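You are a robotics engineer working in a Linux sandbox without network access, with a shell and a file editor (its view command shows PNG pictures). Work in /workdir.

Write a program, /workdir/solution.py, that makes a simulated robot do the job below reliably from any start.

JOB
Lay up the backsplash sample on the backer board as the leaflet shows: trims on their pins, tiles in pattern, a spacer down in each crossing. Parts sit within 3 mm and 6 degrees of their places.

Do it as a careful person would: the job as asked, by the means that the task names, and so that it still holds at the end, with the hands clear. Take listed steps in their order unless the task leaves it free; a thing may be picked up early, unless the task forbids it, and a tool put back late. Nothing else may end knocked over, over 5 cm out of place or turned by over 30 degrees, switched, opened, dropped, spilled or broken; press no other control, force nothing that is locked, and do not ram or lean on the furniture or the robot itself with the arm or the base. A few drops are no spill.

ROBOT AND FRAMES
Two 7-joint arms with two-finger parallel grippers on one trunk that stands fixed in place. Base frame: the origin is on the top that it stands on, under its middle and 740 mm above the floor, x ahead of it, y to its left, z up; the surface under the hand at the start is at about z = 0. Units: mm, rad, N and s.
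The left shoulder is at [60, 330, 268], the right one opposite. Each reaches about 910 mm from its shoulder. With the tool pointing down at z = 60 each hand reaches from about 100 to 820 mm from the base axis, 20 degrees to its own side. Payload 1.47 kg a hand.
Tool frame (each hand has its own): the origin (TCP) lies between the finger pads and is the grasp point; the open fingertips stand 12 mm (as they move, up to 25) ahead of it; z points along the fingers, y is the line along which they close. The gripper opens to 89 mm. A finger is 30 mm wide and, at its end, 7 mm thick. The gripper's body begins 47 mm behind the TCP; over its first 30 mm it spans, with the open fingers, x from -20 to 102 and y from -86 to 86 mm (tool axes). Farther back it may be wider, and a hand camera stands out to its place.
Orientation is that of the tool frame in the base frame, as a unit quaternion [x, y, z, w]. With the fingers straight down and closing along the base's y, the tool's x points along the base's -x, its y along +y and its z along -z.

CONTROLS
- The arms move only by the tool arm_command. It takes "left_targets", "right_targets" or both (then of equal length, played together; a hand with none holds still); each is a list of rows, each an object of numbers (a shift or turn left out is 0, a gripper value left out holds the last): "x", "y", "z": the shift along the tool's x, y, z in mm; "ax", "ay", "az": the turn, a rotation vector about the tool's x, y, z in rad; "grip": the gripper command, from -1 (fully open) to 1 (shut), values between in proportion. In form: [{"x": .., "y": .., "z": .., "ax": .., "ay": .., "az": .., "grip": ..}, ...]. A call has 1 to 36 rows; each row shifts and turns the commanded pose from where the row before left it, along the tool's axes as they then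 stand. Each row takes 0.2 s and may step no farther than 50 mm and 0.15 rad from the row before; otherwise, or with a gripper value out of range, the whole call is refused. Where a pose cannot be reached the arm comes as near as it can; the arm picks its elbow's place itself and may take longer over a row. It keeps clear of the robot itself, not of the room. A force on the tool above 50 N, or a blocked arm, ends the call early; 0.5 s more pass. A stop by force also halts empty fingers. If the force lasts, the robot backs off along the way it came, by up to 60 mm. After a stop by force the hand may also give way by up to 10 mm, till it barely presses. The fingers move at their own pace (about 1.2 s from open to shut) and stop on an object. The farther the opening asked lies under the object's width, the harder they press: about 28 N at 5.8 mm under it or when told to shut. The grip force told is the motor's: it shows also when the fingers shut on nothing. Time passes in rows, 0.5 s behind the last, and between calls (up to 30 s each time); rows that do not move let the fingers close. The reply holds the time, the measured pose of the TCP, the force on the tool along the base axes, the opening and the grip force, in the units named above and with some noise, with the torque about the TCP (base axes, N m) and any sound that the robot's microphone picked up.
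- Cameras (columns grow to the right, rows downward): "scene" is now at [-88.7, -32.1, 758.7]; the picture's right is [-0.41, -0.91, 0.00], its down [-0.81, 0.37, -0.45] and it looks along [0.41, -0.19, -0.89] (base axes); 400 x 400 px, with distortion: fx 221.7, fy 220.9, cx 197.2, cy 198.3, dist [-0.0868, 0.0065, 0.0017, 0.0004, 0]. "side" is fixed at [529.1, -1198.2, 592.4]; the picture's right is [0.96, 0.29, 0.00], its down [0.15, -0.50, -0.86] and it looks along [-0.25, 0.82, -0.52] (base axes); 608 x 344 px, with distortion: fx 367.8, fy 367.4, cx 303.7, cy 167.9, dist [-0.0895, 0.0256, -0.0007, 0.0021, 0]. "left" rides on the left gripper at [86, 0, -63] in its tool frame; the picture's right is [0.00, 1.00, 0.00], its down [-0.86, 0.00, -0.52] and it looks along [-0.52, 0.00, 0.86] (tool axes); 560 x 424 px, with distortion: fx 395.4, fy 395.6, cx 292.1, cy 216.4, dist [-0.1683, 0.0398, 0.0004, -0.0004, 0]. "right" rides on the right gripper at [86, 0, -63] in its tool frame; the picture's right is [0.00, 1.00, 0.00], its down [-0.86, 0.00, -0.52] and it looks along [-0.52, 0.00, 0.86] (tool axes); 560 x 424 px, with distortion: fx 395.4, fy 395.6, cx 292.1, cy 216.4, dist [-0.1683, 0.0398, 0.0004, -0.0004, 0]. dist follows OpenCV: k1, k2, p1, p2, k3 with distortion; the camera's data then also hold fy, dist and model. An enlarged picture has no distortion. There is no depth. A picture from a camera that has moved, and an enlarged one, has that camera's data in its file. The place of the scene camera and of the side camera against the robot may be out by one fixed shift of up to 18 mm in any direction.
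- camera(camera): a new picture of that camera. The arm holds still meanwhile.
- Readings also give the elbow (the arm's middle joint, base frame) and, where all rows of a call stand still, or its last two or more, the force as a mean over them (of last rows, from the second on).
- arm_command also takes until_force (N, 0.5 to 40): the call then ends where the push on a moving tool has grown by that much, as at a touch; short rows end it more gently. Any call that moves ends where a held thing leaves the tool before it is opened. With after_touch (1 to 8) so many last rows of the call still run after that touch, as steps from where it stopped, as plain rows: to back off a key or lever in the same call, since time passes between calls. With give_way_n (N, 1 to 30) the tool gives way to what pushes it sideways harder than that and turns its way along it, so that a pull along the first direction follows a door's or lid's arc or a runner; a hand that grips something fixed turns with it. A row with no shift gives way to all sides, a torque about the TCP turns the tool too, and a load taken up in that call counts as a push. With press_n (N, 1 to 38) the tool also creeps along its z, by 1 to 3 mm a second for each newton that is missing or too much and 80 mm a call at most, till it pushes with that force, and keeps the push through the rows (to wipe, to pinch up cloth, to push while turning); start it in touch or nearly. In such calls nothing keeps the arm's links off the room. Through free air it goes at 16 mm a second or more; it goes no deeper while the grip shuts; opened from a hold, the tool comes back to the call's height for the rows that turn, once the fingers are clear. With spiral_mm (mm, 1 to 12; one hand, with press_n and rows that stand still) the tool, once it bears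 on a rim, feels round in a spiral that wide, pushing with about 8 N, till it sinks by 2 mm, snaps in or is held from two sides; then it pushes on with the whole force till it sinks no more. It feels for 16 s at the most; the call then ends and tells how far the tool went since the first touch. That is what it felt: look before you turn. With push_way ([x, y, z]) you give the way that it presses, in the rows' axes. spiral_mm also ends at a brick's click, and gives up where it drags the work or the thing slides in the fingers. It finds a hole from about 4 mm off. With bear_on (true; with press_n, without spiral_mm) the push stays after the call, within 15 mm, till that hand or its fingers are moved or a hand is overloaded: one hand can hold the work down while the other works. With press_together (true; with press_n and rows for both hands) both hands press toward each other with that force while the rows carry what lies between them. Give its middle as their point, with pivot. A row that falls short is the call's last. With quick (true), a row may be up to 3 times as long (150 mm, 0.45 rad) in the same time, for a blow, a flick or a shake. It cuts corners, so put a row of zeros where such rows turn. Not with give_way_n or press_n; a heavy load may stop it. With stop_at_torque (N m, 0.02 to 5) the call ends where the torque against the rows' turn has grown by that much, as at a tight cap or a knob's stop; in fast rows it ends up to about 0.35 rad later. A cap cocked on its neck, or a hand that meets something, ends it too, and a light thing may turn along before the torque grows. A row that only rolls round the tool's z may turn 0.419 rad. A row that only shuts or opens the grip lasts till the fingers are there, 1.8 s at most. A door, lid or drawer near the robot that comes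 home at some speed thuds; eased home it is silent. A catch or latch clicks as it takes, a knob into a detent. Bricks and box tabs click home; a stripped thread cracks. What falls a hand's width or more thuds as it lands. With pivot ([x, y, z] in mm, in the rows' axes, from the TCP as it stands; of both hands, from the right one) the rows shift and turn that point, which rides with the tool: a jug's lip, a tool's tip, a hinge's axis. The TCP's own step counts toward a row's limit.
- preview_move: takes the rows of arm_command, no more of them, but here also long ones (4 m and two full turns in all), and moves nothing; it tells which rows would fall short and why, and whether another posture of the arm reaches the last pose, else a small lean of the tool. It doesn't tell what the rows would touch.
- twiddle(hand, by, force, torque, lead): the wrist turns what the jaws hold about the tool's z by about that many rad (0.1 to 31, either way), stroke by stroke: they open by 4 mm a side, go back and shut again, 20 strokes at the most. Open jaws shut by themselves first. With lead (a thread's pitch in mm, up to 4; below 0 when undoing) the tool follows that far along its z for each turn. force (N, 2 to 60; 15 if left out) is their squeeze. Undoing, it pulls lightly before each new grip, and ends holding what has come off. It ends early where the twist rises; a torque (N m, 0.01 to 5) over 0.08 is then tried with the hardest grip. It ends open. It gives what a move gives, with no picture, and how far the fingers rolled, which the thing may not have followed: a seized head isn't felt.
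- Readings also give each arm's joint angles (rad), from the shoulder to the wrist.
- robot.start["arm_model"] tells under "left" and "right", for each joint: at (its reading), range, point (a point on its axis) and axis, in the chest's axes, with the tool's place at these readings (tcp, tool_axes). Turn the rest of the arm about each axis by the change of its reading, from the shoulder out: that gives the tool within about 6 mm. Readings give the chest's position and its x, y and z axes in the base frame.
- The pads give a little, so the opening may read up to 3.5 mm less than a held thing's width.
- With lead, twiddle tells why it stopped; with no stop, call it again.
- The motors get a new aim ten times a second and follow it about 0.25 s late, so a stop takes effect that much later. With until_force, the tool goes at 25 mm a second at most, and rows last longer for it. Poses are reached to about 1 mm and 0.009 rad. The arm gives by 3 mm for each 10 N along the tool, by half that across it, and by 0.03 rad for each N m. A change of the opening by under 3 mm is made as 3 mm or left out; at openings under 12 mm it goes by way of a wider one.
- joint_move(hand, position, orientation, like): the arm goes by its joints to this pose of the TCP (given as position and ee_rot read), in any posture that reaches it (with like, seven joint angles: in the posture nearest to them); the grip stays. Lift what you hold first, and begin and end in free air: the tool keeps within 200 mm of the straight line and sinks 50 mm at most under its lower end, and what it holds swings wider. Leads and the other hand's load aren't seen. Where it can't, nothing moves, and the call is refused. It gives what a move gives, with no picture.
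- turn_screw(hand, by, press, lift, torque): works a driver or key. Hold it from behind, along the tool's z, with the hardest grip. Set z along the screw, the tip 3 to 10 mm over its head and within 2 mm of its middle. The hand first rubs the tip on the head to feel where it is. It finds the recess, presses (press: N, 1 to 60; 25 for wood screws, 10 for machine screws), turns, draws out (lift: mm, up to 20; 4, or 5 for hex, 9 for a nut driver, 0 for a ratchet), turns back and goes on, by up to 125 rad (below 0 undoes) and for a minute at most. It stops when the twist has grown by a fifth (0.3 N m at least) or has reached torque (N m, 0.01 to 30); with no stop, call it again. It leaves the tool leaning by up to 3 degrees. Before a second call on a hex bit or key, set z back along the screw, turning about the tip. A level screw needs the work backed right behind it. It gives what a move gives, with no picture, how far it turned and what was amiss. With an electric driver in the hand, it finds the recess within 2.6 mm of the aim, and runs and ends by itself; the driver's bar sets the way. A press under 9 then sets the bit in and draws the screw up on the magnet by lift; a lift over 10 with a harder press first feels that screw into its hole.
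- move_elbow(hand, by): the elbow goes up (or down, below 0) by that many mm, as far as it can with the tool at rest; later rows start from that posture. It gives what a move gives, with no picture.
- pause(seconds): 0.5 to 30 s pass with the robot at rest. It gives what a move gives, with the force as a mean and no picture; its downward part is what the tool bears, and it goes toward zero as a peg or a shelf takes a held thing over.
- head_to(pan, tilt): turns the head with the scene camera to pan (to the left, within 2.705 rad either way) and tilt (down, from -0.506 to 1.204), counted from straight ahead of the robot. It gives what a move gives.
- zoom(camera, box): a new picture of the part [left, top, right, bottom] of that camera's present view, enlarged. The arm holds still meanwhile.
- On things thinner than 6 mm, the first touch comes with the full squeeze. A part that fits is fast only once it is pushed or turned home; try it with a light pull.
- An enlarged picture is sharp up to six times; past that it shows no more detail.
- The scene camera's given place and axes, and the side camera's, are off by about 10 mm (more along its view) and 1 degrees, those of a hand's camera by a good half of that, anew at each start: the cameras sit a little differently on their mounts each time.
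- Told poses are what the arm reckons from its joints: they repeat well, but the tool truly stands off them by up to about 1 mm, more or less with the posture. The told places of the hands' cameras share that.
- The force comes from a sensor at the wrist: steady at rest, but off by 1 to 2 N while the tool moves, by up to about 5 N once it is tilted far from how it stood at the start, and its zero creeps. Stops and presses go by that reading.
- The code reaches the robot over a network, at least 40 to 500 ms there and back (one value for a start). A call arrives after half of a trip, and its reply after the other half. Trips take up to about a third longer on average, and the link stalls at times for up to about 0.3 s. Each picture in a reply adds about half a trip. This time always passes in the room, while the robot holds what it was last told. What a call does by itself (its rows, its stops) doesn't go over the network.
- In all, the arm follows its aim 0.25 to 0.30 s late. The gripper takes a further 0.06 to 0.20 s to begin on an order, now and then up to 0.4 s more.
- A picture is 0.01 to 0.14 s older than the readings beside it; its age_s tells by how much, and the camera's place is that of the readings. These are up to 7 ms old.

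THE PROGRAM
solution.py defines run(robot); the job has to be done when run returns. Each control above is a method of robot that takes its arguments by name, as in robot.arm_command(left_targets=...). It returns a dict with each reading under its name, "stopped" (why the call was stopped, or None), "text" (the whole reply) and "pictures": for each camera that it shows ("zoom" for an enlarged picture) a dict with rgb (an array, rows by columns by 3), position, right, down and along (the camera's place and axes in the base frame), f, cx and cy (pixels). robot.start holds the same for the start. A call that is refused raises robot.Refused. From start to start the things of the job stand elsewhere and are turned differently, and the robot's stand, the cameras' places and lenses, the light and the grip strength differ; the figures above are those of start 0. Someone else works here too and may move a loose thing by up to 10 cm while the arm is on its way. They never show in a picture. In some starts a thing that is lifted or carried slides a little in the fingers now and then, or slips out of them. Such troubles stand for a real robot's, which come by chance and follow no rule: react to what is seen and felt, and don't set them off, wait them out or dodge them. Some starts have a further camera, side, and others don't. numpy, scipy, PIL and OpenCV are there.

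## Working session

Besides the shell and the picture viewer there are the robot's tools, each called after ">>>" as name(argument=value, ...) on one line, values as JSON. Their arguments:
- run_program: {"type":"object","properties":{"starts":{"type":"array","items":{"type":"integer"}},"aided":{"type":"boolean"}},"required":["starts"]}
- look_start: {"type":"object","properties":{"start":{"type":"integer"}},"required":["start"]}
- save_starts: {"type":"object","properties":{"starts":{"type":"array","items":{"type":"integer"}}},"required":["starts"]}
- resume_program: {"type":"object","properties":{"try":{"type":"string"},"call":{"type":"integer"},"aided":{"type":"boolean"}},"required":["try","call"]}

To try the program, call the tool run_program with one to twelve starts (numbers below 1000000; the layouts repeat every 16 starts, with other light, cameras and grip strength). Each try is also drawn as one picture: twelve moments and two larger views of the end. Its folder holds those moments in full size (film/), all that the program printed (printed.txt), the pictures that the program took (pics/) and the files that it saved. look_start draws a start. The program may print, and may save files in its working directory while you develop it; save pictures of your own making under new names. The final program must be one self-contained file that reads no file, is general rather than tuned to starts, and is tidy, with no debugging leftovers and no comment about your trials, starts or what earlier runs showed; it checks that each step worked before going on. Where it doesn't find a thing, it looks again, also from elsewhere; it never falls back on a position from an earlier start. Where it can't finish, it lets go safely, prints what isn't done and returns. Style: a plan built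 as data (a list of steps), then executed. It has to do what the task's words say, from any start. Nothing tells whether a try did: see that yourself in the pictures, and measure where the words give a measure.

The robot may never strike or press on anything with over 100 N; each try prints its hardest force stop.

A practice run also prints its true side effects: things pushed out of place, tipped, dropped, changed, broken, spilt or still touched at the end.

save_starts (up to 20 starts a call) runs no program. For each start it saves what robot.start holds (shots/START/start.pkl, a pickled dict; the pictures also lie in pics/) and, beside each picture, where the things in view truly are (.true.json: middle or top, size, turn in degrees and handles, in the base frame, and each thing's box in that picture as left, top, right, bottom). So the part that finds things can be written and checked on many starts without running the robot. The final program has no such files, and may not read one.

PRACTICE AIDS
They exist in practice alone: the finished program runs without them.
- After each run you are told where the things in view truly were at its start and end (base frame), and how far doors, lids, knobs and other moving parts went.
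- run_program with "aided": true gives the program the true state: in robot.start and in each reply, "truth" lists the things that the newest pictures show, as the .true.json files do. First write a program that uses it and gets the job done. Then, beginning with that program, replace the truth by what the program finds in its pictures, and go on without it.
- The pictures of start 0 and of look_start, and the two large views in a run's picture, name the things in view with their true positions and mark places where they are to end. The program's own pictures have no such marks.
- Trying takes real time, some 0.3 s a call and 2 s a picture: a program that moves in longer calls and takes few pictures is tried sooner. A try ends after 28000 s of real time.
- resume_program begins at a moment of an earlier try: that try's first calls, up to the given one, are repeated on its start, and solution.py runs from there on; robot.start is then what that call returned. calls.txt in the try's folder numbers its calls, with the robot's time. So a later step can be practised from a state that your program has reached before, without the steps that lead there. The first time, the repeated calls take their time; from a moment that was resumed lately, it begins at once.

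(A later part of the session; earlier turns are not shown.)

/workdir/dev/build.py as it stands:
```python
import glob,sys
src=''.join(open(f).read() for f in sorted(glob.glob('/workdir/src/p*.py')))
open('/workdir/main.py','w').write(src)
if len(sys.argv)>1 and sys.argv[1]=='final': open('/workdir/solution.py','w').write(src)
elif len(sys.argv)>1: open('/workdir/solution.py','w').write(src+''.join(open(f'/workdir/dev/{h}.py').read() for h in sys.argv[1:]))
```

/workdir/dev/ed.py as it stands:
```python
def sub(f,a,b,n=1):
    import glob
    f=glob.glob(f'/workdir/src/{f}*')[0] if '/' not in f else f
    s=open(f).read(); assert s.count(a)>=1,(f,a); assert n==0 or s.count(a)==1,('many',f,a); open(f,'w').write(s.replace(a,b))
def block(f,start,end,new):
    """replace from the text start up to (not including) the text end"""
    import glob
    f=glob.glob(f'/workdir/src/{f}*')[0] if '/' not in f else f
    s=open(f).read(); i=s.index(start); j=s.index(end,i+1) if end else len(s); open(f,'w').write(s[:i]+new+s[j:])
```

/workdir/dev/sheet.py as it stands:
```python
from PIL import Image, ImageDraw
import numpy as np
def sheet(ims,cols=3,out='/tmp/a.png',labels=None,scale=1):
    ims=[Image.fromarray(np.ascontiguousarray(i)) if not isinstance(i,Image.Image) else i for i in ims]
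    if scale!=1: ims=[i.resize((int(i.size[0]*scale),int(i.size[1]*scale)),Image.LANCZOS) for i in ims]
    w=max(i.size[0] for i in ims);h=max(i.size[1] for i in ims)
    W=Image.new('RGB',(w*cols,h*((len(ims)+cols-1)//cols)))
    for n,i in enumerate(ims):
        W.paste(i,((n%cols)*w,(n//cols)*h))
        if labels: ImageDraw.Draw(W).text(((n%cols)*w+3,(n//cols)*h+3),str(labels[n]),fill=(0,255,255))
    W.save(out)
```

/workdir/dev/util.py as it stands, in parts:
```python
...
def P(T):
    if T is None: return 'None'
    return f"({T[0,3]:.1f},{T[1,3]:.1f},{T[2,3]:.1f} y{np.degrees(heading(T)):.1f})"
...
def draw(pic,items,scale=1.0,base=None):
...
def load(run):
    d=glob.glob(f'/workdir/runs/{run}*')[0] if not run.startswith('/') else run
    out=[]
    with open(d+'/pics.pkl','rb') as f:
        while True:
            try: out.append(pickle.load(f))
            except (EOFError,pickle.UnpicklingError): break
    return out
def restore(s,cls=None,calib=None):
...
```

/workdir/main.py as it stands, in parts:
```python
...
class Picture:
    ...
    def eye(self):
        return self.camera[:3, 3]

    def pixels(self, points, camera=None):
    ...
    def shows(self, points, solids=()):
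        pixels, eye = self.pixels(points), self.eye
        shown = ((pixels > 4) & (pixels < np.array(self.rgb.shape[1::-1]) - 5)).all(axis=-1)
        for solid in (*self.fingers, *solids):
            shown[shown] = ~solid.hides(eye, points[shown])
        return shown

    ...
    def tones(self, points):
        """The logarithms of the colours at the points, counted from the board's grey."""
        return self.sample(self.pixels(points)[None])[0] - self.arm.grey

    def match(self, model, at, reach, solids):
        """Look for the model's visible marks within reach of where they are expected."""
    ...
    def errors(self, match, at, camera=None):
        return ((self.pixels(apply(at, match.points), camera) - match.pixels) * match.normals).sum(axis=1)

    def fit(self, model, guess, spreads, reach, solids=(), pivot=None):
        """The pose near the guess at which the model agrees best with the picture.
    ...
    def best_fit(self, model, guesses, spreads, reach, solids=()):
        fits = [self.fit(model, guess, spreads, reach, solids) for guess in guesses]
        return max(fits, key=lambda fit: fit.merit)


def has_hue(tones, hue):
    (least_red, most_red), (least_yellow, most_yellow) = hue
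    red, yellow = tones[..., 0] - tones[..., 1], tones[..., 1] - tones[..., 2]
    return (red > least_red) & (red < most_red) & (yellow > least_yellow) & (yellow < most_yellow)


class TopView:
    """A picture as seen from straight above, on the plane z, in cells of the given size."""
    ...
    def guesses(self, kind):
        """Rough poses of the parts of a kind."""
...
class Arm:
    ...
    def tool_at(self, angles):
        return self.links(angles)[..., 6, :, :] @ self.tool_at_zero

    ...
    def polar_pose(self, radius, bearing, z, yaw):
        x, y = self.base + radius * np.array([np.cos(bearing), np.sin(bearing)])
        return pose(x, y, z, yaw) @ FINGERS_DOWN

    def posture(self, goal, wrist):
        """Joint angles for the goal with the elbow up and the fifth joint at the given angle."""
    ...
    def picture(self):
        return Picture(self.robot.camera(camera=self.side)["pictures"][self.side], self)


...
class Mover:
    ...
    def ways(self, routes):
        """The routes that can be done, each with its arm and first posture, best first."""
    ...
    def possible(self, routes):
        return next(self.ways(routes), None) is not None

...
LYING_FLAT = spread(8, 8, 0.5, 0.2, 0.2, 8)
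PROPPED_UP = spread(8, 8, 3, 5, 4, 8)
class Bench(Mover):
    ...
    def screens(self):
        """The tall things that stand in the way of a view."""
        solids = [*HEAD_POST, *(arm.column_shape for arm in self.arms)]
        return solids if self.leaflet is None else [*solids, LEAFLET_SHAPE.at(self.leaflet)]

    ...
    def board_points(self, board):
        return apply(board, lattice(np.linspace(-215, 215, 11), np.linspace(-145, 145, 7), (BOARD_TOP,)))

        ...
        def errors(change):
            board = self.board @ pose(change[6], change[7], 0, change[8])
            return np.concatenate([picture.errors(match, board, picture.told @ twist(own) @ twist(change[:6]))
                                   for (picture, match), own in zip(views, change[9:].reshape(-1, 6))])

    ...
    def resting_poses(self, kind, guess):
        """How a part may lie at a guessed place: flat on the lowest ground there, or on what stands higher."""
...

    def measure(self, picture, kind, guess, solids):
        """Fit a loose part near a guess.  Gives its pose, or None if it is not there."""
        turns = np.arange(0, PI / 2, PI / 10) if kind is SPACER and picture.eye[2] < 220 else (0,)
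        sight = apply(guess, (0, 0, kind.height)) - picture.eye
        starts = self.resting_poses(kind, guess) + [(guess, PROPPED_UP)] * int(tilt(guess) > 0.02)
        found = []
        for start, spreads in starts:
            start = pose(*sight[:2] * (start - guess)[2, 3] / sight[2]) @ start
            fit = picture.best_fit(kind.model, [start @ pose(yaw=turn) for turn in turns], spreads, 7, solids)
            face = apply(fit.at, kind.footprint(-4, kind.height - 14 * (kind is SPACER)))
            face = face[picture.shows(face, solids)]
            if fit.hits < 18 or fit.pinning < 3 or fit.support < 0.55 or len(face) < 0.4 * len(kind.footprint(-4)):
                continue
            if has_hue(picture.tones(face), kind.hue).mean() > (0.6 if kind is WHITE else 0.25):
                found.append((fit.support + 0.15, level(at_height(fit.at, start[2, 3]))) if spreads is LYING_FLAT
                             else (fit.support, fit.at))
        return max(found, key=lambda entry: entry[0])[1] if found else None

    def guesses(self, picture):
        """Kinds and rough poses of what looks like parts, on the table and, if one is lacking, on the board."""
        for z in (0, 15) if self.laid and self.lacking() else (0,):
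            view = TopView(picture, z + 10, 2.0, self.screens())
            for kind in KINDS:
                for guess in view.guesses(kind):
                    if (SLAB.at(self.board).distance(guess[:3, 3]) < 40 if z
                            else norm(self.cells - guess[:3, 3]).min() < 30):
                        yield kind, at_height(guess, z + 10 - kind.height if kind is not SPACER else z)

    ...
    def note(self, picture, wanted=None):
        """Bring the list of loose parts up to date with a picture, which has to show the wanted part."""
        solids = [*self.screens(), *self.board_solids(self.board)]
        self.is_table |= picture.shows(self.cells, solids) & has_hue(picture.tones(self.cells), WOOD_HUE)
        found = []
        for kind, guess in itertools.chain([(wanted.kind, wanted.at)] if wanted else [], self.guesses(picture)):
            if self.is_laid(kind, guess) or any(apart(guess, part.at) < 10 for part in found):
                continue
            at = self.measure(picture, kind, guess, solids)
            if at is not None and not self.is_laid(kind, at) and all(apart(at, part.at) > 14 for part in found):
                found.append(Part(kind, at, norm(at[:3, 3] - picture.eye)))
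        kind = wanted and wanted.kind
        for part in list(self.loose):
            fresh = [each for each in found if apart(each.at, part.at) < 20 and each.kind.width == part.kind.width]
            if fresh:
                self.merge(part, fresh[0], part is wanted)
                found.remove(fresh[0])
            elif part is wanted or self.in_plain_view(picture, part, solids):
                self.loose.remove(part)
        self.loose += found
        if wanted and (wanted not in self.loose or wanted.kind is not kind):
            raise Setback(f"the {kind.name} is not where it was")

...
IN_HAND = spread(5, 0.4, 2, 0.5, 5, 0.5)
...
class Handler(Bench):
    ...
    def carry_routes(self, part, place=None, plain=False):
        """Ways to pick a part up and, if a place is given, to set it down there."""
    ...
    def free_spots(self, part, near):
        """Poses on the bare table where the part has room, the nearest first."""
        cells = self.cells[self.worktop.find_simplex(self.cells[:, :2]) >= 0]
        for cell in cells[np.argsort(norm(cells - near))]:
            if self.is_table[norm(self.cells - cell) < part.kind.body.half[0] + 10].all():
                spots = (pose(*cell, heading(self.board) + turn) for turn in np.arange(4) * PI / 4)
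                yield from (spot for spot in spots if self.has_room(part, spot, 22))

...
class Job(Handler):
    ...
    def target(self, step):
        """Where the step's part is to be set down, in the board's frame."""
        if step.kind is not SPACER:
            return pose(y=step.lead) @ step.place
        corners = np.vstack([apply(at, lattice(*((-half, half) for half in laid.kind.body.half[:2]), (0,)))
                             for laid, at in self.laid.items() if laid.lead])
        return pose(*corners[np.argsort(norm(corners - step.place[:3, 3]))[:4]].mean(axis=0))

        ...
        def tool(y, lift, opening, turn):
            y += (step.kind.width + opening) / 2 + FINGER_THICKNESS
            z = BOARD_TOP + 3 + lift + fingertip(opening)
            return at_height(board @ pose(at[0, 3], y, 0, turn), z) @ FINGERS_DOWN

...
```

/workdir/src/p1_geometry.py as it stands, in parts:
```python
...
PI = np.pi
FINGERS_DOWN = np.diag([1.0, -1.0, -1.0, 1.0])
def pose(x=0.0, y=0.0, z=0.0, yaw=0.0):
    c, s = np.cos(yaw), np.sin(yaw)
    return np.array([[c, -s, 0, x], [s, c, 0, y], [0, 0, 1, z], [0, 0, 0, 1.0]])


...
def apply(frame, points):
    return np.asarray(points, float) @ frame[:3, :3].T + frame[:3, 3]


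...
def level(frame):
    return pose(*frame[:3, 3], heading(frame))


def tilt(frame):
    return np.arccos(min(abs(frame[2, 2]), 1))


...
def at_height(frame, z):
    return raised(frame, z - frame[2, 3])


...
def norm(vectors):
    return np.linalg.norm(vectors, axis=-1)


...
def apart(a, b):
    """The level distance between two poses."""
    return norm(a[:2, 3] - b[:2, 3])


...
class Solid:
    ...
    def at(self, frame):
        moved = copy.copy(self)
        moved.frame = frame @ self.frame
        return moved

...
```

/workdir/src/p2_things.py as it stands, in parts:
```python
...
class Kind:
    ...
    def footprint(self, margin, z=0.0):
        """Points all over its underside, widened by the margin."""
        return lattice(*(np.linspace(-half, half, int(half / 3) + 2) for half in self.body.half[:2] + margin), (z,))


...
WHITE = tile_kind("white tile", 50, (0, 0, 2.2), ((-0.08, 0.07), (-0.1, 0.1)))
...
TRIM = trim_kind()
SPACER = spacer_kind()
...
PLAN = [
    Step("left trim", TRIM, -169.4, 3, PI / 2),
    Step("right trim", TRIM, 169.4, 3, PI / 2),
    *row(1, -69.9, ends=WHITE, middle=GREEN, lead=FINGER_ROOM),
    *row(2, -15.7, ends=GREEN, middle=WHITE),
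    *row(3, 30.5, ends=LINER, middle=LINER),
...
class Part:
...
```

```bash
cd /workdir; cat > /tmp/t1.py <<'E'
import sys; sys.path.insert(0,'/workdir/dev')
from util import *
ims=[]
for run in ('008_start101',):
    S=load(run); last=S[-1]
    b,_=restore(last); ref=b.loose; b.loose=[]
    print(P(b.board),[(p.kind.name,P(p.at)) for p in ref if p.kind is TRIM])
    cal={s['side']:s for s in S}
    for s in S:
        _,pic=restore(s,calib=cal[s['side']])
        n=set(map(id,b.loose))
        if s['n']>1: b.note(pic)
        for p in b.loose:
            if id(p) not in n and (p.at[2,3]>1 or p.kind is TRIM): print(s['n'],p.kind.name,P(p.at)); ims.append(draw(pic,[(p.solid,(255,0,0))]))
    for p in ref:
        if p.kind is TRIM:
            for s in S:
                _,pic=restore(s,calib=cal[s['side']])
                sh=pic.shows(apply(p.at,TRIM.footprint(0,12)),b.screens()).mean()
                if sh>0.4:
                    f=pic.fit(TRIM.model,p.at,LYING_FLAT,7,b.screens()); print(P(p.at),s['n'],'%.2f'%sh,f.hits,f.match.in_view,f.pinning,P(b.measure(pic,TRIM,p.at,b.screens())))
sheet(ims,3)
E
python3 /tmp/t1.py
```

```text
(422.0,-7.0,0.0 y-178.9) [('trim', '(-1.6,171.3,0.0 y56.3)'), ('trim', '(41.1,-216.3,0.0 y26.5)')]
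16 trim (-1.7,171.3,0.0 y56.3)
21 white tile (559.1,-101.4,12.0 y1.2)
(-1.6,171.3,0.0 y56.3) 16 1.00 181 216 39 (-1.7,171.3,0.0 y56.3)
(41.1,-216.3,0.0 y26.5) 3 0.41 82 99 13 (40.6,-214.8,0.0 y27.4)
(41.1,-216.3,0.0 y26.5) 4 0.46 81 104 18 (40.4,-215.3,0.0 y27.5)
(41.1,-216.3,0.0 y26.5) 16 0.99 125 216 49 (41.1,-216.3,0.0 y26.5)
(41.1,-216.3,0.0 y26.5) 20 0.66 90 135 29 (40.9,-216.8,0.0 y26.9)
```

View /tmp/a.png

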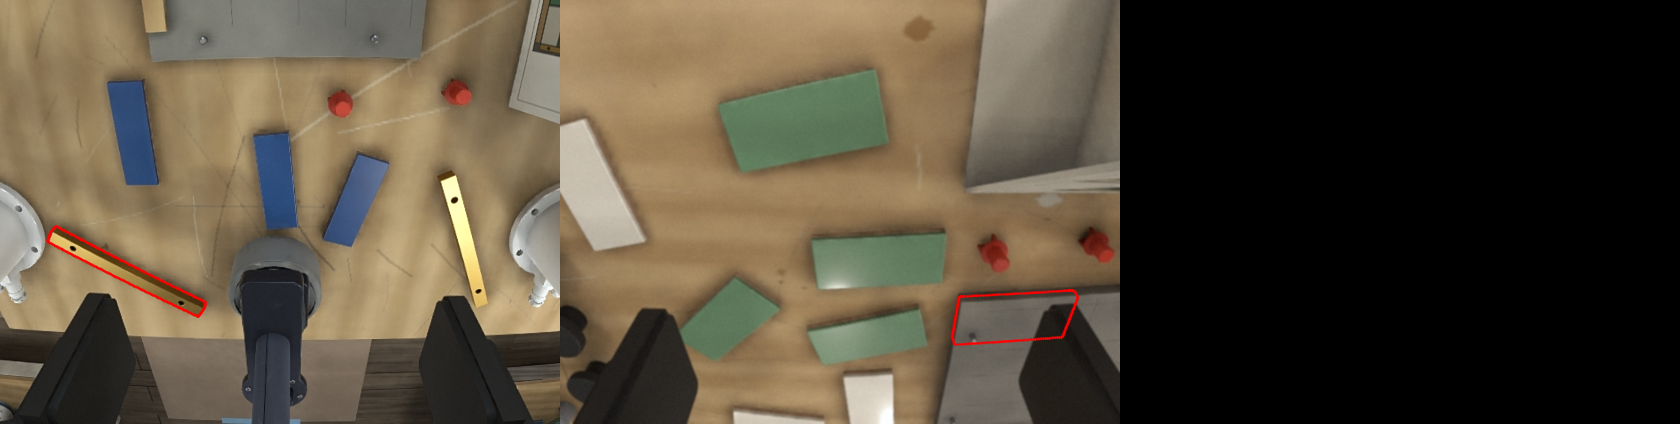

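```bash
cd /workdir; grep note runs/008_start101/log.txt | cut -c1-90 | tail -8; cat > /tmp/t2.py <<'E'
import sys; sys.path.insert(0,'/workdir/dev')
from util import *
S=load('008_start101'); cal={s['side']:s for s in S}
for n in (16,20,21):
    s=S[n-1]; b,pic=restore(s,calib=cal[s['side']])
    v=TopView(pic,10,2.0,b.screens()); print(n,[P(g) for g in v.guesses(TRIM)])
    for g in v.guesses(TRIM):
        for gg in (g,at_height(g,-2)):
            f=pic.fit(TRIM.model,at_height(gg,0),LYING_FLAT,7,b.screens()); print(P(f.at),f.hits,f.match.in_view,f.pinning,P(b.measure(pic,TRIM,gg,b.screens())))
W=[];B=[]
for run in ('008_start100','008_start101','008_start103','008_start104','008_start106','008_start107'):
    S=load(run); cal={s['side']:s for s in S}; ref=restore(S[-1])[0]; W=[];B=[]
    for s in S:
        b,pic=restore(s,calib=cal[s['side']])
        for p in ref.loose:
            if p.kind is WHITE:
                pts=apply(p.at,WHITE.footprint(-8,9)); sh=pic.shows(pts,ref.screens())
                if sh.mean()>0.6: W.append(np.median(pic.tones(pts[sh]).mean(axis=1)))
        for x,y in ((-130,85),(130,85),(0,0),(-130,-60),(130,-60)):
            pts=apply(ref.board@pose(x,y),WHITE.footprint(-8,12)); sh=pic.shows(pts,ref.screens())
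            if sh.mean()>0.6: B.append(np.median(pic.tones(pts[sh]).mean(axis=1)))
    print(run,np.percentile(W,(0,10,50,100)),np.percentile(B,(0,50,90,100)))
E
python3 /tmp/t2.py
```

```text
[  83.1 c46] note #14 green:4 white:3 blue :3 trim:0 space:6 [cpu 0.18]
[  93.2 c48] note #15 green:4 white:3 blue :3 trim:0 space:6 [cpu 0.42]
[  96.4 c50] note #16 green:4 white:3 blue :3 trim:2 space:6 [cpu 0.34]
[ 102.3 c52] note #17 green:4 white:4 blue :3 trim:2 space:6 [cpu 0.40]
[ 105.9 c54] note #18 green:4 white:4 blue :3 trim:2 space:6 [cpu 0.19]
[ 109.0 c56] note #19 green:4 white:4 blue :3 trim:2 space:6 [cpu 0.16]
[ 113.2 c58] note #20 green:4 white:4 blue :3 trim:2 space:6 [cpu 0.19]
[ 127.8 c65] note #21 green:4 white:5 blue :3 trim:2 space:6 [cpu 0.25]
16 ['(-0.6,166.6,0.0 y54.7)']
(-1.6,171.3,-0.2 y56.3) 182 216 39 (-1.6,171.3,0.0 y56.3)
(-1.6,171.3,-0.2 y56.3) 182 216 39 (-1.7,171.3,0.0 y56.3)
20 []
21 []
008_start100 [0.44 0.48 0.58 0.76] [-0.23 -0.02  0.05  0.09]
008_start101 [0.45 0.51 0.55 0.69] [-0.24 -0.06  0.04  0.08]
008_start103 [0.43 0.46 0.53 0.65] [-0.16 -0.01  0.08  0.15]
008_start104 [0.29 0.43 0.56 0.79] [-0.17  0.01  0.12  0.2 ]
008_start106 [0.38 0.46 0.57 0.8 ] [-0.18 -0.    0.11  0.24]
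008_start107 [0.53 0.61 0.68 0.9 ] [-0.09  0.06  0.15  0.22]
```

```bash
cd /workdir; python3 - <<'E'
import sys; sys.path.insert(0,'dev')
from ed import *
block('p6','    def measure(self','    def guesses(self, picture)','''    def measure(self, picture, kind, guess, solids, known=False):
        """Fit a loose part near a guess.  Gives its pose, or None if it is not there."""
        turns = np.arange(0, PI / 2, PI / 10) if kind is SPACER and picture.eye[2] < 220 else (0,)
        sight = apply(guess, (0, 0, kind.height)) - picture.eye
        starts = self.resting_poses(kind, guess) + [(guess, PROPPED_UP)] * int(tilt(guess) > 0.02)
        found = []
        for start, spreads in starts:
            start = pose(*sight[:2] * (start - guess)[2, 3] / sight[2]) @ start
            fit = picture.best_fit(kind.model, [start @ pose(yaw=turn) for turn in turns], spreads, 7, solids)
            if fit.hits < 18 or fit.pinning < 3 or fit.support < (0.55 if start[2, 3] < 1 or known else 0.65):
                continue
            if known and kind is not WHITE or self.has_colour(picture, kind, fit.at, solids):
                found.append((fit.support + 0.15, level(at_height(fit.at, start[2, 3]))) if spreads is LYING_FLAT
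                             else (fit.support, fit.at))
        return max(found, key=lambda entry: entry[0])[1] if found else None

    @staticmethod
    def has_colour(picture, kind, at, solids):
        face = apply(at, kind.footprint(-4, kind.height - 14 * (kind is SPACER)))
        shown = picture.shows(face, solids)
        if shown.mean() < 0.4:
            return False
        tones = picture.tones(face[shown])
        if kind is WHITE:       # the board has its hue, but is darker
            return has_hue(tones, kind.hue).mean() > 0.6 and (at[2, 3] < 1 or tones.mean() > 0.2)
        return has_hue(tones, kind.hue).mean() > 0.25

''')
sub('p6','''        found = []
        for kind, guess in itertools.chain([(wanted.kind, wanted.at)] if wanted else [], self.guesses(picture)):
''','''        found = []
        for kind, guess in itertools.chain([(wanted.kind, wanted.at)] if wanted else [], self.guesses(picture)):
''')
sub('p6','at = self.measure(picture, kind, guess, solids)','at = self.measure(picture, kind, guess, solids, wanted is not None and guess is wanted.at)')
E
python3 dev/build.py hook job; cat > /tmp/t3.py <<'E'
import sys; sys.path.insert(0,'/workdir/dev')
from util import *
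for run in sys.argv[1:]:
    S=load(run); b,_=restore(S[-1]); 
    for arm in b.arms:
        be=np.sign(arm.base[1])*np.radians(95); arm.rest=arm.angles=arm.posture(arm.polar_pose(400,be,400,be),0.0); arm.aim=arm.tool=arm.tool_at(arm.rest)
    b.worktop=Delaunay([p[:2] for p in (*b.board_points(b.board),*(q.at[:3,3] for q in b.loose))]); b.is_table[:]=True
    out=[]
    for step in PLAN:
        t=time.time()
        place=b.board@b.target(step); parts=[p for p in b.loose if p.kind is step.kind]
        w=next(b.ways([r for p in parts for r in b.carry_routes(p,place)]),None)
        if w is None:
            part=parts[0]; g=b.possible(b.carry_routes(part)); spot=None
            for k,s in enumerate(itertools.islice(b.free_spots(part,(part.at+place)[:3,3]/2),120)):
                if g and b.possible(b.carry_routes(Part(part.kind,s),place,True)) and b.possible(b.carry_routes(part,s)): spot=s; break
            out.append(f'NONE[{step.name} {P(part.at)} grasp={g} spot={P(spot)} k={k} {time.time()-t:.0f}s]')
        else:
            r,q=w; part=r.part; b.active=r.arm
            out.append(f"{r.arm.side[0]}{'F' if q is not None and abs(q[4])>1 else ''}{r.cost:.0f}"+(f'({time.time()-t:.0f}s)' if time.time()-t>1.5 else ''))
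        b.loose.remove(part); b.laid[step]=step.place
    print(run,P(b.board),' '.join(out))
E
python3 /tmp/t3.py 008_start100 008_start101 008_start103 & python3 /tmp/t3.py 008_start104 008_start106 008_start107; wait
```

```text
Traceback (most recent call last):
  File "/tmp/t3.py", line 14, in <module>
    part=parts[0]; g=b.possible(b.carry_routes(part)); spot=None
         ~~~~~^^^
IndexError: list index out of range
Traceback (most recent call last):
  File "/tmp/t3.py", line 14, in <module>
    part=parts[0]; g=b.possible(b.carry_routes(part)); spot=None
         ~~~~~^^^
IndexError: list index out of range
```

```bash
cd /workdir; sed -i 's/S=load(run); b,_=restore(S\[-1\]); /S=load(run); b,pic=restore(S[-1]); b.note(pic); print([k.name for k in b.lacking()],end=" ")/' /tmp/t3.py
python3 /tmp/t3.py 008_start100 008_start101 008_start103 > /tmp/o1 2>&1 & python3 /tmp/t3.py 008_start104 008_start106 008_start107; wait; cat /tmp/o1
```

```text
[] 008_start104 (309.9,-277.9,0.0 y-92.2) r2 r2 r1 r3 l1 l1 r2 r1 r2 r1 rF2 r1 NONE[row 4, right white tile (8.9,-136.2,0.0 y60.1) grasp=False spot=None k=119 1s] r2 r1 r1 r1 r1 r1 r2
[] 008_start106 (316.0,117.7,0.0 y-94.5) r3 l2 l1 l2 l1 l1 l2 r3 r1 r1 l2 lF2 lF3 l2 l1 l1 l1 l1 l1 NONE[right spacer over row 3 (570.3,-132.7,0.0 y3.2) grasp=False spot=None k=119 0s]
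[] 008_start107 (300.7,-297.6,0.0 y-87.6) r2 r2 r1 r1 l1 l1 r2 r2 r1 r1 rF1 l1 NONE[row 4, right white tile (610.0,40.1,0.0 y86.4) grasp=True spot=(410.4,-52.7,0.0 y2.4) k=0 2s] l2 l1 l1 l1 r1 r1 r1
[] 008_start100 (312.0,-289.6,0.0 y-90.3) r3 r2 r1 r1 l1 l1 r2 r2 r1 r1 r1 r2 rF5 r2 r1 r1 r1 r1 r1 r2
[] 008_start101 (422.0,-7.0,0.0 y-178.9) NONE[left trim (-1.6,171.3,0.0 y56.3) grasp=False spot=None k=5 1s] rF5 r1 l2 r1 r1 r2 l1 l1 l1 l1 NONE[row 4, left white tile (790.7,84.0,0.0 y170.2) grasp=False spot=None k=119 1s] NONE[row 4, right white tile (899.4,-227.1,0.0 y100.2) grasp=False spot=None k=119 0s] NONE[row 4, middle green tile (817.4,-91.1,0.0 y44.6) grasp=False spot=None k=119 0s] l1 l1 l1 l1 l0 r1
[] 008_start103 (278.9,-384.6,0.0 y-88.6) r3 r2 l1 r1 rF2 r1 r2 r2 r1 r2 r2 r2 rF3 r1 l1 r1 r1 r1 r1 r1
```

>>> run_program(starts=[0,100,103], aided=true)

```text
start 0: the program ran to its end; ended at 232 s after 129 calls; force stops 0; side effects: none; picture: runs/009_start0/film.png
truly, at the start (base frame, mm): backer board middle [301.0, -274.0, 11.0], turned -91.0 degrees; edge trim middle [466.0, -729.0, 6.0], turned 75.0 degrees; edge trim middle [390.0, -641.0, 6.0], turned -98.0 degrees; wall tile middle [197.0, -677.0, 5.0], turned 45.0 degrees; wall tile middle [565.0, 188.0, 5.0], turned 39.0 degrees; wall tile middle [299.0, 120.0, 5.0], turned -84.0 degrees; wall tile middle [505.0, 5.0, 5.0], turned -139.0 degrees; wall tile middle [297.0, -14.0, 5.0], turned -99.0 degrees; wall tile middle [383.0, 140.0, 5.0], turned -82.0 degrees; liner tile middle [409.0, -542.0, 5.0], turned -86.0 degrees; liner tile middle [59.0, -472.0, 5.0], turned 44.0 degrees; liner tile middle [299.0, -547.0, 5.0], turned 150.0 degrees; wall tile middle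 [152.0, 182.0, 5.0], turned 108.0 degrees; wall tile middle [386.0, -1.0, 5.0], turned -106.0 degrees; wall tile middle [116.0, -33.0, 5.0], turned 180.0 degrees; cross spacer middle [115.0, -120.0, 14.0], turned 1.0 degrees
truly, at the end (base frame, mm): backer board middle [301.0, -274.0, 11.0], turned -91.0 degrees; edge trim middle [309.0, -105.0, 19.0], turned 89.0 degrees; edge trim middle [471.0, -637.0, 6.0], turned -97.0 degrees; wall tile middle [197.0, -677.0, 5.0], turned 45.0 degrees; wall tile middle [565.0, 188.0, 5.0], turned 39.0 degrees; wall tile middle [299.0, 120.0, 5.0], turned -84.0 degrees; wall tile middle [505.0, 5.0, 5.0], turned -139.0 degrees; wall tile middle [297.0, -14.0, 5.0], turned -99.0 degrees; wall tile middle [383.0, 140.0, 5.0], turned -82.0 degrees; liner tile middle [409.0, -542.0, 5.0], turned -86.0 degrees; liner tile middle [59.0, -472.0, 5.0], turned 44.0 degrees; liner tile middle [299.0, -547.0, 5.0], turned 150.0 degrees; wall tile middle [152.0, 182.0, 5.0], turned 108.0 degrees; wall tile middle [386.0, -1.0, 5.0], turned -106.0 degrees; wall tile middle [116.0, -33.0, 5.0], turned 180.0 degrees; cross spacer middle [115.0, -120.0, 14.0], turned 1.0 degrees
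Stopped: the trim is not where it was.
Not done: left trim; right trim; row 1, left white tile; row 1, right white tile; row 1, middle green tile; row 2, left green tile; row 2, right green tile; row 2, middle white tile; row 3, left blue liner; row 3, right blue liner; row 3, middle blue liner; row 4, left white tile; row 4, right white tile; row 4, middle green tile; left spacer over row 1; right spacer over row 1; left spacer over row 2; right spacer over row 2; left spacer over row 3; right spacer over row 3
232.1 38 cpu 13 setbacks 8

start 100: the program ran to its end; ended at 182 s after 111 calls; force stops 0; side effects: none; picture: runs/009_start100/film.png
truly, at the start (base frame, mm): backer board middle [312.0, -290.0, 11.0], turned -90.0 degrees; edge trim middle [223.0, -714.0, 6.0], turned -93.0 degrees; edge trim middle [261.0, -773.0, 6.0], turned 100.0 degrees; wall tile middle [154.0, -538.0, 5.0], turned -19.0 degrees; wall tile middle [112.0, -5.0, 5.0], turned -66.0 degrees; wall tile middle [300.0, 180.0, 5.0], turned 83.0 degrees; wall tile middle [452.0, -27.0, 5.0], turned -99.0 degrees; wall tile middle [241.0, -19.0, 5.0], turned -110.0 degrees; wall tile middle [460.0, 181.0, 5.0], turned -143.0 degrees; liner tile middle [478.0, -621.0, 5.0], turned -68.0 degrees; liner tile middle [356.0, -581.0, 5.0], turned -89.0 degrees; liner tile middle [255.0, -585.0, 5.0], turned -101.0 degrees; wall tile middle [168.0, 135.0, 5.0], turned 55.0 degrees; wall tile middle [335.0, -2.0, 5.0], turned -91.0 degrees; wall tile middle [97.0, -158.0, 5.0], turned -39.0 degrees; cross spacer middle [537.0, 6.0, 14.0], turned 108.0 degrees
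truly, at the end (base frame, mm): backer board middle [312.0, -290.0, 11.0], turned -90.0 degrees; edge trim middle [223.0, -714.0, 6.0], turned -93.0 degrees; edge trim middle [261.0, -773.0, 6.0], turned 100.0 degrees; wall tile middle [154.0, -538.0, 5.0], turned -19.0 degrees; wall tile middle [112.0, -5.0, 5.0], turned -66.0 degrees; wall tile middle [300.0, 180.0, 5.0], turned 83.0 degrees; wall tile middle [452.0, -27.0, 5.0], turned -99.0 degrees; wall tile middle [241.0, -19.0, 5.0], turned -110.0 degrees; wall tile middle [460.0, 181.0, 5.0], turned -143.0 degrees; liner tile middle [478.0, -621.0, 5.0], turned -68.0 degrees; liner tile middle [356.0, -581.0, 5.0], turned -89.0 degrees; liner tile middle [255.0, -585.0, 5.0], turned -101.0 degrees; wall tile middle [168.0, 135.0, 5.0], turned 55.0 degrees; wall tile middle [335.0, -2.0, 5.0], turned -91.0 degrees; wall tile middle [97.0, -158.0, 5.0], turned -39.0 degrees; cross spacer middle [537.0, 6.0, 14.0], turned 108.0 degrees
Stopped: the trim is not where it was.
Not done: left trim; right trim; row 1, left white tile; row 1, right white tile; row 1, middle green tile; row 2, left green tile; row 2, right green tile; row 2, middle white tile; row 3, left blue liner; row 3, right blue liner; row 3, middle blue liner; row 4, left white tile; row 4, right white tile; row 4, middle green tile; left spacer over row 1; right spacer over row 1; left spacer over row 2; right spacer over row 2; left spacer over row 3; right spacer over row 3
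182.2 38 cpu 14 setbacks 8

start 103: the program ran to its end; ended at 247 s after 153 calls; force stops 0; side effects: none; picture: runs/009_start103/film.png
truly, at the start (base frame, mm): backer board middle [280.0, -385.0, 11.0], turned -88.0 degrees; edge trim middle [190.0, -825.0, 6.0], turned 113.0 degrees; edge trim middle [8.0, -577.0, 6.0], turned 150.0 degrees; wall tile middle [258.0, -707.0, 5.0], turned 177.0 degrees; wall tile middle [465.0, 52.0, 5.0], turned 92.0 degrees; wall tile middle [290.0, 24.0, 5.0], turned -80.0 degrees; wall tile middle [453.0, -160.0, 5.0], turned -94.0 degrees; wall tile middle [579.0, -68.0, 5.0], turned -164.0 degrees; wall tile middle [366.0, 20.0, 5.0], turned -93.0 degrees; liner tile middle [442.0, -572.0, 5.0], turned -91.0 degrees; liner tile middle [486.0, -787.0, 5.0], turned 3.0 degrees; liner tile middle [399.0, -863.0, 5.0], turned -163.0 degrees; wall tile middle [129.0, 62.0, 5.0], turned 10.0 degrees; wall tile middle [333.0, -115.0, 5.0], turned -92.0 degrees; wall tile middle [62.0, -173.0, 5.0], turned 176.0 degrees; cross spacer middle [444.0, -309.0, 14.0], turned 142.0 degrees
truly, at the end (base frame, mm): backer board middle [280.0, -385.0, 11.0], turned -88.0 degrees; edge trim middle [277.0, -216.0, 19.0], turned 92.0 degrees; edge trim middle [8.0, -577.0, 6.0], turned 150.0 degrees; wall tile middle [258.0, -707.0, 5.0], turned 177.0 degrees; wall tile middle [465.0, 52.0, 5.0], turned 92.0 degrees; wall tile middle [290.0, 24.0, 5.0], turned -80.0 degrees; wall tile middle [453.0, -160.0, 5.0], turned -94.0 degrees; wall tile middle [579.0, -68.0, 5.0], turned -164.0 degrees; wall tile middle [366.0, 20.0, 5.0], turned -93.0 degrees; liner tile middle [442.0, -572.0, 5.0], turned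 -91.0 degrees; liner tile middle [486.0, -787.0, 5.0], turned 3.0 degrees; liner tile middle [399.0, -863.0, 5.0], turned -163.0 degrees; wall tile middle [129.0, 62.0, 5.0], turned 10.0 degrees; wall tile middle [333.0, -115.0, 5.0], turned -92.0 degrees; wall tile middle [62.0, -173.0, 5.0], turned 176.0 degrees; cross spacer middle [444.0, -309.0, 14.0], turned 142.0 degrees
Stopped: the trim does not lie where it was put.
Not done: left trim; right trim; row 1, left white tile; row 1, right white tile; row 1, middle green tile; row 2, left green tile; row 2, right green tile; row 2, middle white tile; row 3, left blue liner; row 3, right blue liner; row 3, middle blue liner; row 4, left white tile; row 4, right white tile; row 4, middle green tile; left spacer over row 1; right spacer over row 1; left spacer over row 2; right spacer over row 2; left spacer over row 3; right spacer over row 3
246.5 45 cpu 13 setbacks 8
```

```bash
cd /workdir; cat > dev/L <<'E'
#!/bin/bash
# usage: L run [from-time] [to-time] ; hides plain calls unless V=1
f=$(ls -d /workdir/runs/$1*|head -1)/log.txt
awk -v a=${2:-0} -v b=${3:-99999} '{t=substr($0,2,6)+0; if($0~/^\[/) on=(t>=a&&t<=b); if(on) print}' $f | { if [ -z "$V" ]; then grep -v '^\[[^]]*\]    \. ' ; else cat; fi; } | sed -e 's/ \[cpu 0\.[0-9]*\]//' -e 's/ q \[[^]]*\]//' -e 's/  */ /g' | cut -c1-${W:-170}
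E
chmod +x dev/L; grep -n 'survey' runs/009_start*/log.txt | cut -c1-80; dev/L 009_start103 118 | grep -v '^ [a-z]' | head -60
```

```text
runs/009_start0/log.txt:120:[ 122.1 c56] survey 
runs/009_start100/log.txt:143:[ 141.5 c71] survey 
runs/009_start103/log.txt:132:[ 133.6 c63] survey 
[ 118.6 c56] enter 237 routes -> right cost -9.2 (487.0,36.5,290.0 y180.0)
[ 118.6 c57] picture #19 right
[ 118.6 c57] note #19 green:4 white:5 blue :2 trim:2 space:6
[ 118.6 c57] travel FAILED right (20.3,-138.5,290.0 y60.0) [ 1.78 -1.03 0. 2.61 0. 1.56 0.73]
[ 124.9 c58] enter 235 routes -> right cost -8.6 (78.7,-80.2,290.0 y0.0)
[ 124.9 c59] picture #20 right
[ 124.9 c59] note #20 green:4 white:5 blue :2 trim:2 space:6
[ 133.6 c62] enter 249 routes -> right cost -12.0 (-38.0,-955.2,290.0 y-120.0)
[ 133.6 c63] picture #21 right
[ 133.6 c63] note #21 green:4 white:5 blue :3 trim:2 space:6
[ 133.6 c63] survey 
[ 140.6 c66] enter 48 routes -> right cost 2.7 (193.6,-823.4,100.0 y22.8) (193.6,-823.4,28.0 y22.8) (193.6,-823.4,73.0 y22.8) (283.0,-215.0,73.0 y1.4) (283.0,-215.0,55.0 
[ 140.6 c67] picture #22 right
[ 140.6 c67] SETBACK the trim is not where it was
[ 143.3 c68] enter 250 routes -> right cost -11.9 (214.0,-759.4,200.0 y30.0)
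[ 143.3 c69] picture #23 right
[ 143.3 c69] note #23 green:4 white:5 blue :3 trim:2 space:6
[ 145.7 c71] enter 48 routes -> right cost 2.7 (194.7,-822.9,100.0 y22.9) (194.7,-822.9,28.0 y22.9) (194.7,-822.9,73.0 y22.9) (283.0,-215.0,73.0 y1.4) (283.0,-215.0,55.0 
[ 145.7 c72] picture #24 right
[ 145.7 c72] SETBACK the trim is not where it was
[ 148.0 c73] enter 250 routes -> right cost -11.9 (214.4,-760.5,200.0 y30.0)
[ 148.0 c74] picture #25 right
[ 148.0 c74] note #25 green:4 white:5 blue :3 trim:2 space:6
[ 150.1 c76] enter 48 routes -> right cost 3.4 (195.0,-822.8,100.0 y22.8) (195.0,-822.8,28.0 y22.8) (195.0,-822.8,73.0 y22.8) (283.0,-215.0,73.0 y1.4) (283.0,-215.0,55.0 
[ 150.1 c77] picture #26 right
[ 150.1 c77] SETBACK the trim is not where it was
[ 152.5 c78] enter 250 routes -> right cost -11.9 (214.9,-760.1,200.0 y30.0)
[ 152.5 c79] picture #27 right
[ 152.5 c79] note #27 green:4 white:5 blue :3 trim:2 space:6
[ 154.8 c81] enter 48 routes -> right cost 4.4 (195.0,-822.5,100.0 y22.8) (195.0,-822.5,28.0 y22.8) (195.0,-822.5,73.0 y22.8) (283.0,-215.0,73.0 y1.4) (283.0,-215.0,55.0 
[ 154.8 c82] picture #28 right
[ 154.8 c82] SETBACK the trim is not where it was
[ 157.3 c83] enter 250 routes -> right cost -11.9 (214.9,-759.0,200.0 y30.0)
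[ 157.3 c84] picture #29 right
[ 157.3 c84] note #29 green:4 white:5 blue :3 trim:2 space:6
[ 159.7 c86] enter 48 routes -> right cost 5.4 (194.8,-822.7,100.0 y22.8) (194.8,-822.7,28.0 y22.8) (194.8,-822.7,73.0 y22.8) (273.0,-215.2,73.0 y-178.6) (273.0,-215.2,55
[ 159.7 c87] picture #30 right
[ 159.7 c87] note wanted (190.5,-824.1,0.0 y22.5) #30 green:4 white:5 blue :3 trim:2 space:6
[ 161.4 c89] enter 24 routes -> right cost 3.4 (195.1,-822.2,100.0 y22.5) (195.1,-822.2,28.0 y22.5) (195.1,-822.2,73.0 y22.5) (283.0,-215.0,73.0 y1.4) (283.0,-215.0,55.0 
[ 162.8 c91] picture #31 right
[ 162.8 c91] note wanted (191.3,-824.0,0.0 y22.6) #31 green:4 white:5 blue :3 trim:2 space:6
[ 166.1 c92] feel_down by 28.0 short 0.3
[ 168.0 c93] pick_up trim (191.3,-824.0,0.0 y22.6) hold (5.0,0.0,28.0 y0.0) w 16.1 TRUE [190.0, -825.0, 6.0] y113.0 t0
[ 178.0 c96] picture #32 right
[ 178.0 c96] in_hand #32 hold (5.4,0.0,29.2 y0.0 tilt-0.0,-1.3) 86/92 pin30
[ 178.0 c96] fit_board #32 hits 88/88 pin34 d [-0.35 0.47 -0.07 -0.04 -0.04 -0. ]
[ 178.0 c96] line_up goal (283.1,-215.4,41.1 y1.8) from (282.4,-215.0,55.1 y1.7)
[ 180.8 c98] feel_down by 15.0 short 11.4
[ 182.0 c100] picture #33 right
[ 182.0 c100] in_hand #33 hold (5.3,0.2,28.8 y0.1 tilt-0.1,-1.5) 87/93 pin29
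[ 182.0 c100] fit_board #33 hits 91/91 pin35 d [-0.33 1.02 -0.23 -0.06 -0.06 -0.03]
[ 182.0 c100] line_up goal (283.0,-215.8,40.9 y1.9) from (283.1,-215.8,55.1 y1.7)
[ 185.4 c102] feel_down by 15.0 short 3.2
[ 187.8 c105] picture #34 right
[ 187.8 c105] fit_board #34 hits 101/102 pin39 d [-0.18 0.58 -0.23 -0.05 -0.12 0.01]
[ 187.8 c105] SETBACK the trim does not lie where it was put
[ 190.7 c108] enter 24 routes -> right cost 1.9 (283.0,-215.0,112.0 y1.4) (283.0,-215.0,40.0 y1.4) (283.0,-215.0,73.0 y1.4) (283.0,-215.0,73.0 y1.4) (283.0,-215.0,55.0 y1
[ 190.7 c109] picture #35 right
[ 190.7 c109] note wanted (277.9,-216.0,12.0 y1.5) #35 green:4 white:5 blue :3 trim:2 space:6
[ 192.5 c111] enter 24 routes -> right cost 2.5 (297.9,-215.4,112.0 y1.5) (297.9,-215.4,40.0 y1.5) (297.9,-215.4,73.0 y1.5) (298.0,-214.6,73.0 y1.4) (298.0,-214.6,55.0 y1
```

```bash
cd /workdir; cat > /tmp/t4.py <<'E'
import sys; sys.path.insert(0,'/workdir/dev')
from util import *
ims=[];lab=[]
for run,n in (('009_start103',22),('009_start103',30),('009_start103',32),('009_start103',34),('009_start100',24),('009_start0',36)):
    S=load(run); b,pic=restore(S[n-1])
    items=[]
    ps=[p for p in b.loose if p.kind is TRIM]
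    if ps:
        p=min(ps,key=lambda p:apart(p.at,pic.tool))
        if apart(p.at,pic.tool)<100:
            f=pic.fit(TRIM.model,p.at,LYING_FLAT,7,b.screens()); items=[(f,(255,0,0))]; print(run,n,P(p.at),P(f.at),f.hits,f.match.in_view,f.pinning)
    ims.append(draw(pic,items)); lab.append(f'{run} {n}')
sheet(ims,3,labels=lab)
E
python3 /tmp/t4.py; dev/L 009_start0 122 | grep -v '^ [a-z]' | grep -v "enter\|picture\|note #" | head -40
```

```text
009_start103 22 (189.0,-825.3,0.0 y22.8) (190.7,-824.3,0.0 y22.7) 91 199 31
009_start103 30 (190.2,-824.7,0.0 y22.8) (190.5,-824.1,0.0 y22.5) 110 199 31
009_start103 34 (278.0,-215.1,12.0 y1.4) (277.7,-215.7,12.0 y1.6) 86 186 22
009_start100 24 (222.1,-713.3,0.0 y176.7) (222.9,-713.2,0.1 y176.7) 73 199 20
009_start0 36 (308.5,-104.6,12.0 y178.5) (308.7,-104.5,12.0 y178.7) 95 193 37
[ 122.1 c56] survey 
[ 134.7 c62] note wanted (390.7,-640.9,0.0 y172.3) #19 green:4 white:5 blue :3 trim:2 space:6
[ 140.0 c66] SETBACK the trim is not where it was
[ 144.8 c70] note wanted (471.1,-637.4,0.0 y172.8) #21 green:4 white:5 blue :3 trim:2 space:6
[ 150.2 c74] SETBACK the trim is not where it was
[ 157.7 c80] note wanted (465.4,-728.8,0.0 y164.3) #24 green:4 white:5 blue :3 trim:2 space:6
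[ 162.2 c84] SETBACK the trim is not where it was
[ 169.9 c90] note wanted (465.1,-729.0,0.0 y164.4) #27 green:4 white:5 blue :3 trim:2 space:6
[ 174.5 c94] note wanted (468.3,-729.8,0.0 y164.5) #28 green:4 white:5 blue :3 trim:2 space:6
[ 179.5 c96] feel_down by 28.0 short 0.0
[ 181.8 c97] pick_up trim (468.3,-729.8,0.0 y164.5) hold (-5.0,0.0,28.0 y180.0) w 16.0 TRUE [466.0, -729.0, 6.0] y75.0 t0
[ 191.8 c100] in_hand #29 hold (-7.2,-0.2,28.0 y-180.0 tilt-0.1,-2.5) 77/81 pin33
[ 191.8 c100] fit_board #29 hits 60/60 pin10 d [ 0.13 0.15 -0.42 0. 0.08 -0.05]
[ 193.8 c102] in_hand #30 hold (-7.2,-0.2,28.8 y180.0 tilt-0.2,-2.0) 78/82 pin32
[ 193.8 c102] fit_board #30 hits 59/60 pin9 d [ 0.33 0.11 -0.34 0.02 0.06 -0.03]
[ 193.8 c102] line_up goal (314.9,-104.9,41.2 y-1.3 tilt-0.2,-2.6) from (315.2,-104.2,56.2 y-1.4 tilt-0.2,-2.6)
[ 199.5 c105] feel_down by 15.0 short 2.7
[ 202.1 c108] fit_board #31 hits 90/90 pin36 d [ 0.22 0.4 -0.2 0.01 0.04 -0.02]
[ 202.1 c108] SETBACK the trim does not lie where it was put
[ 205.8 c112] SETBACK the trim is not where it was
[ 212.1 c117] SETBACK the trim is not where it was
[ 218.1 c122] SETBACK the trim is not where it was
[ 224.9 c127] SETBACK the trim is not where it was
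[ 224.9 c127] carry_out ===== left trim: FAILED the trim is not where it was [cpu 3.83]
```

View /tmp/a.png

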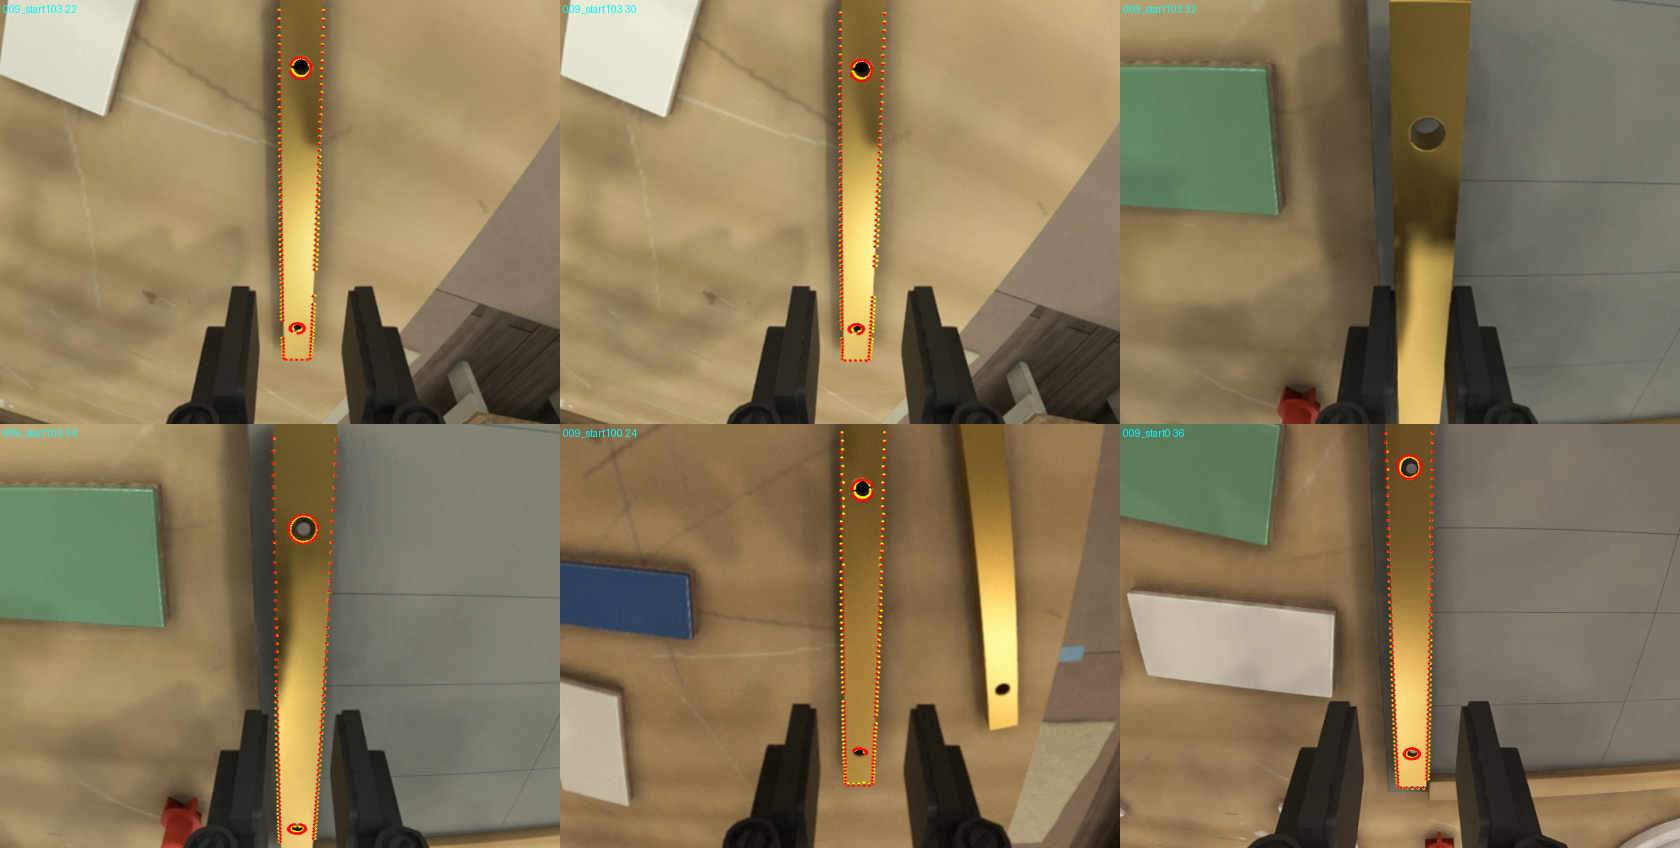

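```bash
cd /workdir; cat > /tmp/t4.py <<'E'
import sys; sys.path.insert(0,'/workdir/dev')
from util import *
ims=[];lab=[]
for run,n in (('009_start103',22),('009_start103',32),('009_start103',34),('009_start100',24),('009_start0',36),('009_start0',29)):
    S=load(run); b,pic=restore(S[n-1])
    ps=[p for p in b.loose if p.kind is TRIM and apart(p.at,pic.tool)<60]
    if ps: f=pic.fit(TRIM.model,ps[0].at,LYING_FLAT,7,b.screens())
    else: f=pic.fit(TRIM.model,pic.tool@FINGERS_DOWN@pose(-5,0,-28),IN_HAND,4)
    e=pic.errors(f.match,f.at); p=f.match.points
    hole=np.abs(p[:,1])<4.2; hole&=np.abs(p[:,0])<80
    print(run,n,f.hits,len(e),f.match.in_view,'side+',np.percentile(e[p[:,1]>7],(10,50,90)),'side-',np.percentile(e[p[:,1]<-7],(10,50,90)),'hole',np.percentile(e[hole],(10,50,90)),hole.sum())
    c=apply(f.at,[(70,0,12),(-70,0,12)]); c=c[np.argmin(norm(c-pic.eye))]; u,v=pic.pixels(c).astype(int)
    im=draw(pic,[(f,(255,0,0))],4); v=max(v,50)
    ims.append(im[(v-50)*4:(v+50)*4,(u-55)*4:(u+55)*4]); lab.append(f'{run} {n}')
sheet(ims,3,labels=lab)
E
python3 /tmp/t4.py
```

```text
009_start103 22 91 182 199 side+ [-1.38 -0.86  0.17] side- [-2.36 -1.62 -0.16] hole [0.2  1.12 2.39] 61
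009_start103 32 86 92 92 side+ [-0.65 -0.2   0.05] side- [-0.6  -0.22  0.82] hole [-0.01  0.65  0.98] 34
009_start103 34 86 183 186 side+ [-1.63 -1.23  0.46] side- [-1.31 -0.83  0.44] hole [0.83 1.14 1.36] 66
009_start100 24 73 174 199 side+ [-1.46 -0.9   0.55] side- [-1.57 -1.23  1.59] hole [-0.17  1.17  3.14] 45
009_start0 36 95 191 193 side+ [-1.71 -1.32  0.19] side- [-1.47 -0.98  0.44] hole [0.18 0.99 1.9 ] 68
009_start0 29 77 81 81 side+ [-0.87 -0.35  0.66] side- [-0.77 -0.1   0.63] hole [-0.2   0.5   0.98] 34
```

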